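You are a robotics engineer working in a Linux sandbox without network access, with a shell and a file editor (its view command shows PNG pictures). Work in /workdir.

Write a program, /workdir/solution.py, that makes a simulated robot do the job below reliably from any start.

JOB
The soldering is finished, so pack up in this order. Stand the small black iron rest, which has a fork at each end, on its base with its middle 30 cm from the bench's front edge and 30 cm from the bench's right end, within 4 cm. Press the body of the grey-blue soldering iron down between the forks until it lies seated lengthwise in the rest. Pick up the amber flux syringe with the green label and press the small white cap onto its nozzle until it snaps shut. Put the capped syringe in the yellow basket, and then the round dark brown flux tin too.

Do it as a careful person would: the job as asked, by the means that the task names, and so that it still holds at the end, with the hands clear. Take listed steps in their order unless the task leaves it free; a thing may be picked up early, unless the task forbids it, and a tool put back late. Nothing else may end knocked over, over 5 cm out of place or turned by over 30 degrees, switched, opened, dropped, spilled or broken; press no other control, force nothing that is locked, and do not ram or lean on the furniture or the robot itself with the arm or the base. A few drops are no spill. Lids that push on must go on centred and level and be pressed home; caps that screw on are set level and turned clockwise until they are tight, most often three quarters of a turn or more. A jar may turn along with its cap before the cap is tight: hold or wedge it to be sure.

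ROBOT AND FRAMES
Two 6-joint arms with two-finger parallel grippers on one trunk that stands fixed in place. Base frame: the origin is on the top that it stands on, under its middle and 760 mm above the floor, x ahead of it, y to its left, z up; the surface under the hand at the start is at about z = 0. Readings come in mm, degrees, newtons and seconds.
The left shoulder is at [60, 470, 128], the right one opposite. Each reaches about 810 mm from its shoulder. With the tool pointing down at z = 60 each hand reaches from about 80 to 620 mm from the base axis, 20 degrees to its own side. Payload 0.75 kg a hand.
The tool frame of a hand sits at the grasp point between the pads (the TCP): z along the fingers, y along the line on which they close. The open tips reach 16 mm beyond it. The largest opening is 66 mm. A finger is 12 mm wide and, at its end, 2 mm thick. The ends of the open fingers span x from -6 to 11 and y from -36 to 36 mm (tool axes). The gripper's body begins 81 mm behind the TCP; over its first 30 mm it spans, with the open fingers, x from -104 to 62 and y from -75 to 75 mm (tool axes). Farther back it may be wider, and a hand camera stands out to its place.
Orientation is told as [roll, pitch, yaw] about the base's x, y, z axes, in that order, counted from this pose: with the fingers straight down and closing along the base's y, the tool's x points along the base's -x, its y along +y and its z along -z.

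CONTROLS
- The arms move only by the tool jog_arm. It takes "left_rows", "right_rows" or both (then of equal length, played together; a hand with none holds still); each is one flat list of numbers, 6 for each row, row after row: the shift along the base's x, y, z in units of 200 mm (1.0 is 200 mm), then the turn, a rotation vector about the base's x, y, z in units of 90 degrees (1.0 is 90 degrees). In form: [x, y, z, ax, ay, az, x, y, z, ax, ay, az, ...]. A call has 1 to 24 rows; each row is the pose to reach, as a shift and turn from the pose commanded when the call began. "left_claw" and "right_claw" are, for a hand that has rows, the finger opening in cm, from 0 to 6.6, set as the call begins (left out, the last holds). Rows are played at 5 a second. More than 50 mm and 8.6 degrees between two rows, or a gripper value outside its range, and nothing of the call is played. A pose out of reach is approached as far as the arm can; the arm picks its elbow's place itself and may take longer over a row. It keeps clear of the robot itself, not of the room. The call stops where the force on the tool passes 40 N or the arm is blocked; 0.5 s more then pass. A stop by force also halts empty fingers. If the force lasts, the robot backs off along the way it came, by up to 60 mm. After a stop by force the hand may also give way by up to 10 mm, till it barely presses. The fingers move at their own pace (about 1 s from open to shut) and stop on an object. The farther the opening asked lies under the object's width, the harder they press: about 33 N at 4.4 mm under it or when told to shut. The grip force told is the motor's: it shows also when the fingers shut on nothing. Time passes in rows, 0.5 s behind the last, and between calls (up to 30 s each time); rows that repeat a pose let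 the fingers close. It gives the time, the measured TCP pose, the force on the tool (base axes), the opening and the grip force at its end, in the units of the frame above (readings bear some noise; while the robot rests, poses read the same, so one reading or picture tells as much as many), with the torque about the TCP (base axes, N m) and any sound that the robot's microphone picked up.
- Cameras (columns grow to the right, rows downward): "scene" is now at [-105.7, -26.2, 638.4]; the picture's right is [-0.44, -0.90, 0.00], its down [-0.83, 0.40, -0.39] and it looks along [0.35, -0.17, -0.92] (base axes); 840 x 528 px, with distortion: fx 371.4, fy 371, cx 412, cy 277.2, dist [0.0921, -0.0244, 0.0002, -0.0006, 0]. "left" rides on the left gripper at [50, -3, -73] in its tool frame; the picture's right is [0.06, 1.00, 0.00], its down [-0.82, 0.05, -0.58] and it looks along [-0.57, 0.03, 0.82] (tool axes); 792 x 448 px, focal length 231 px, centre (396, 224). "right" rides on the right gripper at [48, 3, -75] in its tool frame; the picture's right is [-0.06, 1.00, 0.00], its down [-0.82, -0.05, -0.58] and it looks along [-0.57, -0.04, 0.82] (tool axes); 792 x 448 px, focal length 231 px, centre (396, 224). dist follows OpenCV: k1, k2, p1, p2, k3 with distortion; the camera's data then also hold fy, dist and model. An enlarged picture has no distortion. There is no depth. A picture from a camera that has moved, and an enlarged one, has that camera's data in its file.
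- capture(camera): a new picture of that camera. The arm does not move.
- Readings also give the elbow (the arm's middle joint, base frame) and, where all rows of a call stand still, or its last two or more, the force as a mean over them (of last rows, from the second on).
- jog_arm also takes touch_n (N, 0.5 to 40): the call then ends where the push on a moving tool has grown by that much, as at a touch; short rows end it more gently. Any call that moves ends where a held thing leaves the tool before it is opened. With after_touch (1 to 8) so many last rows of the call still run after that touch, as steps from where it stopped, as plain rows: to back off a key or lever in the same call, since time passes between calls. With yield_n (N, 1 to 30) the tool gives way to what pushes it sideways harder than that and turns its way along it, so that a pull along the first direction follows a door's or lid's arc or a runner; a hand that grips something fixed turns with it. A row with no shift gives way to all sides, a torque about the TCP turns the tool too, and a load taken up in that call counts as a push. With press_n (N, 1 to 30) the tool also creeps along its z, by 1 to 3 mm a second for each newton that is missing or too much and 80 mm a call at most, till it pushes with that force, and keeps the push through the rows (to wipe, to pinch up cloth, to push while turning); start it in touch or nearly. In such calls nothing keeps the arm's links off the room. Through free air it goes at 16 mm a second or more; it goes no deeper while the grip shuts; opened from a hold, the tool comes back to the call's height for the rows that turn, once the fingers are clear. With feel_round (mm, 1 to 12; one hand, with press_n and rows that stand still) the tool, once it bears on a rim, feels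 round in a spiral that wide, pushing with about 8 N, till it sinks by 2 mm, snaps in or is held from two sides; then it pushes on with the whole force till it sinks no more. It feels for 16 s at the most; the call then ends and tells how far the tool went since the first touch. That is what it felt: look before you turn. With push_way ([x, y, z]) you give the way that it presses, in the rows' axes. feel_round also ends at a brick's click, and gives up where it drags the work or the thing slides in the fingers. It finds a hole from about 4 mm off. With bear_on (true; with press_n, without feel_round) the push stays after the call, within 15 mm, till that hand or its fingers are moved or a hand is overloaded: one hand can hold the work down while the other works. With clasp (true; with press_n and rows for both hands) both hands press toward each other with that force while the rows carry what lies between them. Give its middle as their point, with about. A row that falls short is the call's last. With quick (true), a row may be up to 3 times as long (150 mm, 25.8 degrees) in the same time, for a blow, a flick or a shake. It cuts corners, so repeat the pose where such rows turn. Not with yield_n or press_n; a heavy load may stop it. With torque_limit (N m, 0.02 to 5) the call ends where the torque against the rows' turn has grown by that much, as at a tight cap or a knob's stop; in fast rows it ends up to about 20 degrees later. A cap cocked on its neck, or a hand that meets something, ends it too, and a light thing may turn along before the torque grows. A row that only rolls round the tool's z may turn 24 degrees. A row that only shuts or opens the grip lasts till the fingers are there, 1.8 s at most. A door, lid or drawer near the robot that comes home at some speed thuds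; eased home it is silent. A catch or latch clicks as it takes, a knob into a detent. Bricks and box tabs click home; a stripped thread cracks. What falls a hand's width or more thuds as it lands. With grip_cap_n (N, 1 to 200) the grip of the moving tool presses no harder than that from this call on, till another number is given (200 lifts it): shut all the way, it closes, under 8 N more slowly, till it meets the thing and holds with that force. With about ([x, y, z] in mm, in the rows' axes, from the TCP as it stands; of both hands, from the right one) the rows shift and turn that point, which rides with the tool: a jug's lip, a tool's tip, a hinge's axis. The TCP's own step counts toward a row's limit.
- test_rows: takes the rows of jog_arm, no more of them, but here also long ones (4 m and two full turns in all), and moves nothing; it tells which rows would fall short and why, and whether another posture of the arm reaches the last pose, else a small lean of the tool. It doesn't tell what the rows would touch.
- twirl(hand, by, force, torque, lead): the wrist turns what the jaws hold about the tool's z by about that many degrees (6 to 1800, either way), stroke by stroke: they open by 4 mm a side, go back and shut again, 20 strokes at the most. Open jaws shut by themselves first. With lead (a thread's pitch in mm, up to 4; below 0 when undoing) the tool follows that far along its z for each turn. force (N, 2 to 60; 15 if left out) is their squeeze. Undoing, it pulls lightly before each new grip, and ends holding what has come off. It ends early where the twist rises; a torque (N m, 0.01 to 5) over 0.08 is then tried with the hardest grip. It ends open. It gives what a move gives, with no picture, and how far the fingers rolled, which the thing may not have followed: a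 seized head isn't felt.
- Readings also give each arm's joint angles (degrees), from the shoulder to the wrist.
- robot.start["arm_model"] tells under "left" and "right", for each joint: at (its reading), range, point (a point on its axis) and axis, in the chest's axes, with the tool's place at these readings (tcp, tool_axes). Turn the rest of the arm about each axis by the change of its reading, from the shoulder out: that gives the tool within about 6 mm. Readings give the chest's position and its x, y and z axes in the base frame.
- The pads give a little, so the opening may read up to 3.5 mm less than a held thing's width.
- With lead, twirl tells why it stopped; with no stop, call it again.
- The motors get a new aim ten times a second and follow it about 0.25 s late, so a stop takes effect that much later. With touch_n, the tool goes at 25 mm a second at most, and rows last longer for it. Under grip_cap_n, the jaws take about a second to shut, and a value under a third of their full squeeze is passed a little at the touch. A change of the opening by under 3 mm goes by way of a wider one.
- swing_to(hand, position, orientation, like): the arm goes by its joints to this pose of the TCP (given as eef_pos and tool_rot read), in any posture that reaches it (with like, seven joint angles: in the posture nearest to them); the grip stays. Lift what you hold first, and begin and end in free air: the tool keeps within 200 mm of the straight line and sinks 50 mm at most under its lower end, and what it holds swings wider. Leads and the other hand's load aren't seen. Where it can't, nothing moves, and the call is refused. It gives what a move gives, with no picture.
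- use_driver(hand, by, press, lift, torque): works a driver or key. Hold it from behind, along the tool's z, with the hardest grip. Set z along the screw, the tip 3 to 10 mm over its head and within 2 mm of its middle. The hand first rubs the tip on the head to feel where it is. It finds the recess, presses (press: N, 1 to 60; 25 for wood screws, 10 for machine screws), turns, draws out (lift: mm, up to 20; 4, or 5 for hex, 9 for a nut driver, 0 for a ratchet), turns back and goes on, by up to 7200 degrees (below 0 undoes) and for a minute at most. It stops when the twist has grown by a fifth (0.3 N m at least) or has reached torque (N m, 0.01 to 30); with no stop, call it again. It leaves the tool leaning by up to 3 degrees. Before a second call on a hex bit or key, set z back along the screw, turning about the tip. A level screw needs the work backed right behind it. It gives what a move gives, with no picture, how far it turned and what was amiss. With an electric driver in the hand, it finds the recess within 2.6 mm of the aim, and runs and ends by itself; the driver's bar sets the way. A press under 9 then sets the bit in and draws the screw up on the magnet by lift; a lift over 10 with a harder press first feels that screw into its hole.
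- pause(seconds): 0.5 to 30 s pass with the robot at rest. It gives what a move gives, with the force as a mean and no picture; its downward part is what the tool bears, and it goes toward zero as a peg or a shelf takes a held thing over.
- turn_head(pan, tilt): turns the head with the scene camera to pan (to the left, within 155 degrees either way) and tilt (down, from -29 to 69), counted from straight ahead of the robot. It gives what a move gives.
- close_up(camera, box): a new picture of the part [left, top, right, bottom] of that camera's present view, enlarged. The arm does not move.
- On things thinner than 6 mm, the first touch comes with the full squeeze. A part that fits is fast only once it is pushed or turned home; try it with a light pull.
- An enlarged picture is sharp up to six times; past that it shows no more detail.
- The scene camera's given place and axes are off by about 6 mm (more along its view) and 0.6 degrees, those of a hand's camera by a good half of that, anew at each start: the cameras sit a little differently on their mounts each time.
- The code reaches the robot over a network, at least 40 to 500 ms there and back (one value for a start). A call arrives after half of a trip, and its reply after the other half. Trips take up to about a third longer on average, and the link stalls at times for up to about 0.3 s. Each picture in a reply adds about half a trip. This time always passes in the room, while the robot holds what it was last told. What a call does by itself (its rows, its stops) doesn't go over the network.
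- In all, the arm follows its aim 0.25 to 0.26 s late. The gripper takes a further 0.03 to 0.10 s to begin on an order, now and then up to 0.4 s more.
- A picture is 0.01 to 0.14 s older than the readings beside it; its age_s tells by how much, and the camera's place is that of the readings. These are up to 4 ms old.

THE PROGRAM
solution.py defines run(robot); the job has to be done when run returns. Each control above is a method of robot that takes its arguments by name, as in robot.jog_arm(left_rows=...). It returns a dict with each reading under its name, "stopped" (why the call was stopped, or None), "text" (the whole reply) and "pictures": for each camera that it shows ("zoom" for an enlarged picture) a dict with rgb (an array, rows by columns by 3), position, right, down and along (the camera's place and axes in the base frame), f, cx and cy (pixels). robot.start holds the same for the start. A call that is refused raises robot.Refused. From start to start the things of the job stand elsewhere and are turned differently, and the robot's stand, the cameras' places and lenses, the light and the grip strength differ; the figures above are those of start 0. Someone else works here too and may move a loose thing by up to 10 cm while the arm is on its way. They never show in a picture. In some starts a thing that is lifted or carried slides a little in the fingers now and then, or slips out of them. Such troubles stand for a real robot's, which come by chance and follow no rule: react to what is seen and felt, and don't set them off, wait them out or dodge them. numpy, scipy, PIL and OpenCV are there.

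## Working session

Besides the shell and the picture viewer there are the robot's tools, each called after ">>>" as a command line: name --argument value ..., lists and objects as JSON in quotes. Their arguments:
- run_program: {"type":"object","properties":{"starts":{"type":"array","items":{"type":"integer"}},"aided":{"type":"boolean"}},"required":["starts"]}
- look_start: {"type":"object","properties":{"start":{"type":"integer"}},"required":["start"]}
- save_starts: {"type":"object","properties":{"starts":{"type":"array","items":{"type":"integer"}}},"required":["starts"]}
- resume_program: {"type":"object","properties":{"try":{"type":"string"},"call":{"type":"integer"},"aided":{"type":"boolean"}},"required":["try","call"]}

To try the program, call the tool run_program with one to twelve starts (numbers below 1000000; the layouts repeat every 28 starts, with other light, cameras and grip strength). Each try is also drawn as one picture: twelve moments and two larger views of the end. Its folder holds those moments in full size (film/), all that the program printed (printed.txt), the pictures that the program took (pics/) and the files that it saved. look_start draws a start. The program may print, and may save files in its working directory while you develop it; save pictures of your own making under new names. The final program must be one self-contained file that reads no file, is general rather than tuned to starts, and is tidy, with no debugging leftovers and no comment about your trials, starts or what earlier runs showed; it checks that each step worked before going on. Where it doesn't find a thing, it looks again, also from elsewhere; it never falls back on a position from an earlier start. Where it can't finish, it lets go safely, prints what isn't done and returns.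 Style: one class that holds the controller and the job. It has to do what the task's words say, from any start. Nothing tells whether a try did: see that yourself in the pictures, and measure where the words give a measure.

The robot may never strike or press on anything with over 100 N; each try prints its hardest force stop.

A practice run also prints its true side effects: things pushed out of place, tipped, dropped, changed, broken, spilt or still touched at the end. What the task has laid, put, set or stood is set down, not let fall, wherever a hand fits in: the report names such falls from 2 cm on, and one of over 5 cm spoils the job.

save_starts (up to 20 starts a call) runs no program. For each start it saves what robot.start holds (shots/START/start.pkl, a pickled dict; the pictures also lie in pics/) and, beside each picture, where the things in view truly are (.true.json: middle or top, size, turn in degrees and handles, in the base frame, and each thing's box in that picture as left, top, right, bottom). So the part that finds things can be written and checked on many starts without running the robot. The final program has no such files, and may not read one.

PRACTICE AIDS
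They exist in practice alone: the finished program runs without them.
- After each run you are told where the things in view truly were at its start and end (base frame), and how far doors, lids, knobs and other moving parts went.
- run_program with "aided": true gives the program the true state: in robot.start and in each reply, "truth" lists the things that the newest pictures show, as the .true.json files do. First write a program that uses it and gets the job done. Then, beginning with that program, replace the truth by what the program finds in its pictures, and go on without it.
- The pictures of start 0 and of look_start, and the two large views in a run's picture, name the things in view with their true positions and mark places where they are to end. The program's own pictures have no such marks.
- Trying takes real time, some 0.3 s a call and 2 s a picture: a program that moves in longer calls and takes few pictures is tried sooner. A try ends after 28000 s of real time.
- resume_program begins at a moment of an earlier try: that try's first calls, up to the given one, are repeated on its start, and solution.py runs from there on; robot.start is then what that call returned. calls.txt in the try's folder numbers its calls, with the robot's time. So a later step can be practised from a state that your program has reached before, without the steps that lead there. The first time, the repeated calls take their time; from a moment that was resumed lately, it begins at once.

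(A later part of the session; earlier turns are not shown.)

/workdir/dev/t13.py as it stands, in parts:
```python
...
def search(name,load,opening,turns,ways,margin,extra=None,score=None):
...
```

```bash
cd /workdir && for s in 32 48; do grep "spot" runs/022_start$s/dev.txt | sed -n '7,10p' | sed -E 's/ +/ /g' | cut -c1-150; done; echo; grep -h "spot False" runs/022*/dev.txt | sed -E 's/\[[0-9 t]+\] +//' | sort | uniq -c | sort -rn | head -8; for n in basket syringe rest iron tin cap; do echo -n "$n: "; for r in runs/022*; do grep -m1 "spot True $n" $r/dev.txt | sed -E 's/.*q \(.*, ([0-9.]+)\).*/\1/' | tr '\n' ' '; done; echo; done; grep -h "confirm" runs/022*/dev.txt | sed -E 's/.*confirm (\w+) (\w+) q \(([0-9.]+).*/\2\3/' | sort -u | tr '\n' ' '; python - <<'E'
import re,glob,collections
Q=collections.defaultdict(list)
for f in glob.glob('/workdir/runs/022*/dev.txt'):
    if '42' in f: continue
    for l in open(f):
        m=re.search(r'fit (place|load|over nozzle) (\w+) q \(([0-9., ]+)\)',l)
        if m: v=[float(x) for x in m[3].split(',') if x.strip()]; Q[m[1],m[2]].append(v[0] if m[1]!='over nozzle' else v[-1])
print()
for k,v in Q.items(): v=sorted(v); print(k,len(v),v[:5],v[len(v)//2])
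E
```

```text
[192 t469] fit spot True basket q (0.66, 0.66, 0.54) at [275. 120. 0.] err [-0. -0.3 0. ] tilt 0
[210 t500] fit spot True cap q (0.53, 0.53, 0.49) at [235. 329. 6.] err [ 3. 194.2 -60. ] tilt 53
[226 t550] fit spot True basket q (0.67, 0.67, 0.53) at [275. 120. 0.] err [-0. -0.3 0. ] tilt 0
[238 t571] fit spot False tin q (0.2, 0.2, 0.09)
[212 t455] fit spot True basket q (0.6, 0.6, 0.51) at [223. 70. 0.] err [-1.4 -0.3 0. ] tilt 0
[230 t477] fit spot True cap q (0.58, 0.59, 0.47) at [184. 280. 6.] err [ 2.5 197.1 -60. ] tilt 53
[246 t520] fit spot True basket q (0.6, 0.6, 0.52) at [222. 71. 0.] err [-1.9 1.4 0. ] tilt 0
[264 t543] fit spot True cap q (0.55, 0.55, 0.45) at [185. 280. 6.] err [ 4.3 197. -60. ] tilt 53

      1 fit spot False tin q (0.2, 0.2, 0.09)
      1 fit spot False tin q (0.18, 0.19, 0.1)
      1 fit spot False tin q (0.1, 0.1, 0.05)
      1 fit spot False cap q (0.65, 0.65, 0.44)
      1 fit spot False cap q (0.58, 0.58, 0.45)
      1 fit spot False cap q (0.52, 0.52, 0.45)
      1 fit spot False cap q (0.5, 0.51, 0.35)
      1 fit spot False cap q (0.5, 0.5, 0.44)
basket: 0.54 0.49 0.51 0.55 0.53 0.51 0.55 0.57 
syringe: 0.56 0.55 0.56 0.56 0.61 0.56 0.59 0.53 
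rest: 0.72 0.77 0.74 0.77 0.74 0.79 0.79 0.68 
iron: 0.73 0.68 0.78 0.72 0.7 0.8 0.67 0.77 
tin: 0.86 0.86 0.91 0.85 0.82 0.84 0.86 0.82 
cap: 0.79 0.84 0.84 0.77 0.81 0.84 0.84 0.85 
iron0.72 iron0.73 iron0.74 iron0.75 iron0.76 iron0.81 iron0.82 iron0.85 rest0.62 rest0.66 rest0.73 rest0.74 rest0.82 rest0.83 
('place', 'rest') 33 [0.65, 0.65, 0.66, 0.69, 0.69] 0.73
('load', 'rest') 12 [0.64, 0.66, 0.71, 0.72, 0.72] 0.74
('place', 'iron') 27 [0.73, 0.74, 0.78, 0.79, 0.8] 0.83
('load', 'iron') 25 [0.63, 0.65, 0.72, 0.73, 0.74] 0.8
('place', 'cap') 14 [0.7, 0.71, 0.75, 0.78, 0.81] 0.85
('load', 'cap') 7 [0.66, 0.68, 0.73, 0.75, 0.8] 0.75
('place', 'syringe') 23 [0.57, 0.58, 0.58, 0.58, 0.58] 0.75
('load', 'syringe') 27 [0.54, 0.56, 0.57, 0.58, 0.61] 0.64
('over nozzle', 'cap') 7 [0.66, 0.67, 0.69, 0.69, 0.73] 0.69
('place', 'basket') 12 [0.5, 0.51, 0.52, 0.53, 0.53] 0.55
('place', 'tin') 13 [0.7, 0.71, 0.72, 0.72, 0.73] 0.76
('load', 'tin') 17 [0.64, 0.67, 0.71, 0.74, 0.75] 0.84
```

```bash
cd /workdir && wc -l src/*.py && cat build.sh && cat dev/full.py
```

```text
  104 src/p0.py
  204 src/p1.py
  280 src/p2.py
  126 src/p3.py
  223 src/p4.py
  157 src/p5.py
  295 src/p6.py
    4 src/p7.py
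 1393 total
#!/bin/sh
cd /workdir; cat src/p*.py > dev/sol.py
if [ -n "$1" ]; then cat dev/sol.py dev/logger.py $1 > solution.py; else cp dev/sol.py solution.py; fi
python -m pyflakes solution.py 2>/dev/null | grep -v redefinition; python -m py_compile solution.py


def main(J):
    J.run()
```

```bash
cd /workdir && cat src/p0*.py src/p1*.py
```

```text
"""Pack up the soldering bench: rest, iron, capped syringe and flux tin.

The head camera is calibrated on the wood grain of the bench, which also gives a map of that grain.
Each hand camera is calibrated on its own fingers and finds its place on the map, which corrects the
motor readings. Things are found by colour and measured by fitting their outlines. Units are mm and
degrees; a pose is a 4 x 4 matrix in the base frame; a hand's pose is that of the point between its
fingertips.
"""
from functools import lru_cache
from itertools import product

import cv2
import numpy as np
from numpy.linalg import inv, norm
from scipy.ndimage import grey_dilation
from scipy.optimize import least_squares
from scipy.spatial import ConvexHull
from scipy.spatial.transform import Rotation

SIDE = {'right': 1, 'left': -1}
SHOULDER = {hand: np.array([60.0, -470.0 * side, 128.2]) for hand, side in SIDE.items()}
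UPPER_ARM = np.array([60.0, 0.0, 300.0])
FOREARM = 300.0
WRIST_TO_TCP = 200.0
TCP_TO_TIPS = np.array([3.3, 0.0, 17.0])
JOINT_LOW = np.array([-170, -100, 22, -170, 15, -170])
JOINT_HIGH = np.array([170, 67, 174, 170, 122, 170])
JOINT_MARGIN = np.array([12, 12, 36, 12, 12, 12])
# How far an arm's model may be off: six joint angles, three shifts of its base and two tilts.
ARM_DOUBT = np.array([1.5, 0.7, 0.7, 4, 1.5, 3, 5, 5, 3, 0.4, 0.4])
STIFFNESS = np.array([1.0, 3.8, 5.5, 1.4, 1.2, 0.2])  # N m for each degree that a command leads its joint

MAP_CORNER = np.array([-260, -720])
MAP_SIZE = (780, 1140)
SURVEY_VIEWS = ((80, 69), (35, 42), (-40, 42), (-80, 69), (0, 69))
SEARCH_VIEWS = ((0, 69), (-70, 69), (70, 69))

RIM_HEIGHT = 94
PILE_HEIGHT = RIM_HEIGHT + 20  # allowed for broad things that lie across the basket's rim; slim ones get half
ROUND = ('cap', 'tin')

# Tones relative to the bench's wood: the usual value and the tolerance.
COLOURS = {
    'wood': ((-0.1, 0.06, 0.0), (0.6, 0.18, 0.035)),
    'black': ((-0.15, -0.25, 0.03), (0.45, 0.13, 0.035)),
    'blue': ((-0.1, -0.55, 0.02), (1.3, 0.17, 0.05)),
    'amber': ((0.25, 0.48, 0.18), (0.6, 0.27, 0.09)),
    'green': ((0.0, -0.35, 0.18), (0.8, 0.2, 0.09)),
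    'white': ((0.95, -0.26, 0.03), (0.45, 0.15, 0.05)),
    'brown': ((-0.15, -0.04, 0.052), (0.7, 0.14, 0.03)),
    'yellow': ((0.2, 1.6, 0.9), (1.2, 1.6, 0.75)),
}
# How a thing looks from above: the heights of its origin and of its top, the radius of its corners, the
# least score of a match, and its patches of colour, each as (colour, least x, greatest x, half width).
LOOKS = {
    'basket': (0, RIM_HEIGHT, 38, 0.25, [('yellow', -119, 119, 66)]),
    'syringe': (9, 10, 0, 0.4, [('amber', -36, -15, 9), ('green', -15, 21, 9), ('amber', 21, 36, 9), ('white', 36, 43, 6)]),
    'rest': (0, 8, 5, 0.5, [('black', -56, 56, 23)]),
    'iron': (8.5, 11, 4, 0.5, [('blue', -58, 58, 11)]),
    'tin': (5, 7, 27, 0.33, [('brown', -27, 27, 27)]),
    'cap': (6, 7, 7, 0.5, [('white', -7, 7, 7)]),
}
WIDTH = {'rest': 44, 'iron': 20, 'syringe': 18, 'cap': 13, 'tin': 53}
OPENING = {'rest': 64, 'iron': 33, 'syringe': 36, 'cap': 33, 'tin': 66}
TIN_THICKNESS = 10
GRIP_POINT = {'rest': (-2, 0, 0.8), 'iron': (9, 0, -5.5), 'syringe': (0, 0, -5.5), 'cap': (0, 0, -2.5), 'tin': (0, 0, -3)}

REST_GOAL = (300, 300, 0)  # from the bench's front right corner
IRON_SEAT = (-19, 0, 26.5)  # in the rest's frame
CAP_SEAT = (49, 0, 0)  # in the syringe's frame

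PLAY = 20
RELEASE = 7
HOVER = 45
CARRY = 22
SAFE_GAP = 15
WALL_GAP = 5
PILE_GAP = 10
TURNS = sorted(range(-165, 181, 15), key=abs)
LEANS = (0, 12, -12, 18, -18, 24, -24)
ROUNDS = 10


class PackUp:
    """The controller and the job."""

    def __init__(self, robot):
        self.robot = robot
        self.state = dict(robot.start)
        self.random = np.random.default_rng(0)
        self.shapes = self.make_shapes()
        self.mount = {camera: np.eye(4) for camera in ('scene', *SIDE)}
        self.arm_error = {hand: np.zeros_like(ARM_DOUBT) for hand in SIDE}
        self.arm_covariance = {hand: np.diag(ARM_DOUBT ** 2) for hand in SIDE}
        self.lead = {hand: np.zeros(6) for hand in SIDE}
        self.retreat = {}
        self.barred = []
        self.loads = {hand: {} for hand in SIDE}
        self.places = {'robot': np.eye(4)}
        self.cells = np.dstack([*(np.indices(MAP_SIZE) + MAP_CORNER[:, None, None]), np.zeros(MAP_SIZE)])
        self.grain = self.wood = self.bare = self.corner = self.pile = self.sound = None
        self.capped = False
        self.stowed = {}

    # ------------------------------------------------------------------ geometry

    @staticmethod
    def frame(shift=(0, 0, 0), turn=(0, 0, 0)):
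        """The pose with this position and rotation vector."""
        pose = np.eye(4)
        pose[:3, :3] = cv2.Rodrigues(np.radians(np.asarray(turn, float)))[0]
        pose[:3, 3] = shift
        return pose

    @staticmethod
    def apply(pose, points):
        return np.asarray(points, float) @ pose[:3, :3].T + pose[:3, 3]

    @staticmethod
    def step_to(start, end):
        """The shift and the rotation vector, in base axes, that lead from one pose to another."""
        turn = Rotation.from_matrix(end[:3, :3] @ start[:3, :3].T).as_rotvec(degrees=True)
        return np.r_[end[:3, 3] - start[:3, 3], turn]

    @staticmethod
    def heading(pose):
        return np.degrees(np.arctan2(pose[1, 0], pose[0, 0]))

    def stepped(self, pose, step):
        result = self.frame(turn=step[3:]) @ pose
        result[:3, 3] = pose[:3, 3] + step[:3]
        return result

    def raised(self, pose, height):
        return self.frame((0, 0, height)) @ pose

    def backed(self, pose):
        return pose @ self.frame((0, 0, -HOVER))

    def pointing_down(self, point, yaw, pitch=0):
        """A hand pose with its x axis (the camera's side) toward yaw, leaning to that side by pitch."""
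        return self.frame(point, (0, 0, yaw)) @ self.frame(turn=(0, pitch, 0)) @ self.frame(turn=(180, 0, 0))

    # ------------------------------------------------------------------ shapes, as lists of convex parts

    @staticmethod
    def part(points):
        hull = ConvexHull(points)
        return {'points': hull.points, 'faces': hull.simplices, 'planes': np.unique(hull.equations.round(5), axis=0)}

    def moved(self, pose, parts):
        return [{'points': self.apply(pose, part['points']), 'faces': part['faces'], 'planes': part['planes'] @ inv(pose)}
                for part in parts]

    def box(self, xs, ys, zs):
        return self.part(list(product(xs, ys, zs)))

    def slab(self, *levels):
        """A part through level rounded rectangles, each as (z, half length, half width, corner radius)."""
        arc = np.radians(np.linspace(0, 90, 7))
        return self.part([(sx * (length - radius + radius * np.cos(a)), sy * (width - radius + radius * np.sin(a)), z)
                          for z, length, width, radius in levels for sx, sy, a in product((1, -1), (1, -1), arc)])

    def disc(self, *levels):
        """A part that is round about z, through (z, radius) levels."""
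        return self.slab(*[(z, radius, radius, radius) for z, radius in levels])

    def rod(self, *sections, widen=1.0):
        """A part that is round about x, through (x, radius) sections."""
        return self.part([(x, widen * radius * np.cos(a), radius * np.sin(a))
                          for x, radius in sections for a in np.radians(np.arange(0, 360, 15))])

    def make_shapes(self):
        forks = [self.box(xs, ys, zs) for xs in ((30, 38), (-50, -42))
                 for ys, zs in (((-12, 12), (4, 18)), ((12, 17), (4, 28)), ((-17, -12), (4, 28)))]
        mast = [self.disc((0, 50), (65, 50)), self.disc((65, 35), (100, 35)),
                *self.moved(self.frame((0, 0, 80), (0, -17.4, 0)), [self.disc((0, 18), (480, 18))])]
        base = [self.disc((0, 102), (20, 102)), self.disc((20, 70), (85, 70)), self.disc((85, 42), (150, 42)),
                self.box((-198, -60), (-50, 50), (0, 70))]
        guarded = [self.disc((0, 115), (90, 115)), self.disc((90, 70), (150, 70)), self.box((-210, 0), (-70, 70), (0, 103))]
        feet = [self.frame((x, y, 0)) for x, y, _ in SHOULDER.values()]
        return {
            'robot': mast + [part for foot in feet for part in self.moved(foot, base)],
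            'fence': [self.box((-400, -60), (-1, 1), (195, 260)), *(part for foot in feet for part in self.moved(foot, guarded))],
            'forearm': [self.box((-22, 22), (-38, 38), (0, FOREARM + 20))],
            'wrist': [self.box((-25, 19), (-75, 75), (-130, -92)), self.box((19, 60), (-14, 14), (-128, -88)),
                      self.box((-108, -25), (-24, 24), (-175, -113)), self.box((-45, 35), (-40, 40), (-217, -120))],
            'rest': [self.slab((0, 56, 22, 5), (4, 56, 22, 5)), *forks],
            'iron': [self.slab((-8.5, 56, 8.2, 3), (-6.7, 57.7, 10, 4), (6.7, 57.7, 10, 4), (8.5, 56, 8.2, 3)),
                     self.rod((57.8, 7), (69, 4)), self.rod((69, 2.6), (105, 2.6), (117.3, 0.3))],
            'syringe': [self.rod((-43, 9), (-37, 9), widen=4 / 3), self.rod((-37, 9), (-15, 9)),
                        self.rod((-15, 9), (21, 9)), self.rod((21, 9), (36, 9)), self.rod((36, 8.6), (43, 5))],
            'cap': [self.disc((-6, 6.1), (5, 6.1), (6, 5.4))],
            'tin': [self.disc((-5, 26), (4, 26)), self.disc((4, 26.2), (5, 26.2))],
            'hollow': [self.slab((4, 91, 31, 24), (86, 110, 56, 30), (PILE_HEIGHT, 111, 57, 30))],
            'basket': [self.slab((0, 93, 33, 24), (86, 112, 58, 30)),
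                       self.slab((86, 119.5, 66, 38), (RIM_HEIGHT, 119.5, 66, 38))],
        }

    @lru_cache(maxsize=32)
    def fingers(self, opening):
        """Both fingers, through sections given as (z, least x, greatest x, inner y, outer y)."""
        tip, knee, root = (0, -4.7, 4.7, 0, 0.4), (-45, -19.6, 12.6, 3.7, 23), (-70, -28, 23, 6, 27.3)
        slide = (-90, -24, 18, 7, 27.3)
        return [self.part([(x, side * (opening / 2 + y), z) for z, *span in pair for x in span[:2] for y in span[2:]])
                for pair in ((tip, knee), (knee, root, slide)) for side in (1, -1)]

    def scenery(self, *skip):
        """The pose and the parts of everything known, but for the things and hands to skip."""
        items = [(pose, self.shapes[name]) for name, pose in self.places.items() if name not in skip]
        for hand in (hand for hand in SIDE if hand not in skip):
            items.append((self.pose(hand), self.fingers(self.opening(hand))))
            items += [(self.held(hand, name), self.shapes[name]) for name in self.loads[hand] if name not in skip]
        return items

    def skin(self, parts):
        """Points spread over the parts' surfaces, about 4 mm apart."""
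        for part in (part for part in parts if 'skin' not in part):
            corners = part['points'][part['faces']]
            areas = norm(np.cross(corners[:, 1] - corners[:, 0], corners[:, 2] - corners[:, 0]), axis=1) / 2
            faces = self.random.choice(corners, int(areas.sum() / 16), p=areas / areas.sum())
            weights = self.random.dirichlet((1, 1, 1), len(faces))
            part['skin'] = np.vstack([part['points'], np.einsum('ij,ijk->ik', weights, faces)])
        return np.vstack([part['skin'] for part in parts])

    @staticmethod
    def outside(part, points):
        """How far each point lies outside a part."""
        return (points @ part['planes'][:, :3].T + part['planes'][:, 3]).max(-1)

    def gap(self, pose, parts, points):
        """The least distance between the parts and the points, counted up to 30 mm."""
        points, least = self.apply(inv(pose), points), 30
        for part in parts:
            near = points
            for axis, (low, high) in enumerate(zip(part['points'].min(0) - least, part['points'].max(0) + least)):
                near = near[(near[:, axis] > low) & (near[:, axis] < high)]
            least = self.outside(part, near).min(initial=least)
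        return least

    # ------------------------------------------------------------------ kinematics

    def links(self, hand, joints):
        """Poses of the forearm (at the elbow) and of the hand."""
        side = SIDE[hand]
        upper = self.frame(SHOULDER[hand], (0, 0, side * joints[0])) @ self.frame(turn=(0, joints[1], 0))
        fore = upper @ self.frame(UPPER_ARM, (0, joints[2], 0)) @ self.frame(turn=(0, 0, side * joints[3]))
        wrist = fore @ self.frame((0, 0, FOREARM), (0, joints[4], 0)) @ self.frame(turn=(0, 0, side * joints[5]))
        return fore, wrist @ self.frame(TCP_TO_TIPS + (0, 0, WRIST_TO_TCP))

    def solve(self, hand, pose):
        """Joint angles for a hand pose, with the elbow up; the arm is stretched if it is too far."""
        side = SIDE[hand]
        x, y, z = self.apply(pose, -TCP_TO_TIPS - (0, 0, WRIST_TO_TCP)) - SHOULDER[hand]
        reach, upper = norm((x, y, z)), norm(UPPER_ARM)
        crank = np.arctan2(UPPER_ARM[0], UPPER_ARM[2])
        lift = np.arccos(min(1, (reach ** 2 + upper ** 2 - FOREARM ** 2) / (2 * reach * upper)))
        bend = np.arccos(min(1, (reach ** 2 - upper ** 2 - FOREARM ** 2) / (2 * upper * FOREARM)))
        waist, shoulder, elbow = np.degrees([np.arctan2(y, x), np.arccos(z / reach) - lift - crank, bend + crank])
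        rest = inv(self.frame(turn=(0, 0, waist)) @ self.frame(turn=(0, shoulder + elbow, 0))) @ pose
        roll, pitch, twist = np.degrees([np.arctan2(rest[1, 2], rest[0, 2]), np.arccos(np.clip(rest[2, 2], -1, 1)),
                                         np.arctan2(rest[2, 1], -rest[2, 0])])
        return np.array([side * waist, shoulder, elbow, side * roll, pitch, side * twist])

    def base_error(self, hand, error):
        return self.frame(SHOULDER[hand] + error[6:9], (*error[9:], 0)) @ self.frame(-SHOULDER[hand])

    def motors(self, hand, pose):
        """The joint readings at which a hand truly has a pose."""
        return self.solve(hand, inv(self.base_error(hand, self.arm_error[hand])) @ pose) - self.arm_error[hand][:6]

    def joint_room(self, hand, pose):
        """How much of its usual margin the tightest joint has left at a pose."""
        joints = self.motors(hand, pose)
        return min(((joints - JOINT_LOW) / JOINT_MARGIN).min(), (JOINT_HIGH - joints).min() / JOINT_MARGIN.min())

    def reading(self, hand):
        """The hand's pose as its motors tell it."""
        pose = self.frame(self.state[f'{hand}_eef_pos'])
        pose[:3, :3] = Rotation.from_euler('xyz', self.state[f'{hand}_tool_rot'], degrees=True).as_matrix()
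        return pose @ self.frame(turn=(0, 180, 0)) @ self.frame(TCP_TO_TIPS)

    def joints(self, hand):
        return self.solve(hand, self.reading(hand))

    def correction(self, hand, error):
        """What turns the present readings into true poses, if the arm's model has this error."""
        joints = np.delete(self.state[f'{hand}_joint angles'], 2)
        return self.base_error(hand, error) @ self.links(hand, joints + error[:6])[1] @ inv(self.links(hand, joints)[1])

    def pose(self, hand):
        return self.correction(hand, self.arm_error[hand]) @ self.reading(hand)

    def held(self, hand, name):
        return self.pose(hand) @ self.loads[hand][name]

    def opening(self, hand):
        return self.state[f'{hand}_width']

    def call(self, control, **arguments):
        """Use a control; keep track of the last sound, and of how far the joints creep toward their commands."""
        commands = {hand: self.joints(hand) + self.lead[hand] for hand in SIDE}
        reply = getattr(self.robot, control)(**arguments)
        self.state.update(reply)
        self.sound = reply.get('heard') or self.sound
        self.lead = {hand: commands[hand] - self.joints(hand) for hand in SIDE}
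        return reply
```

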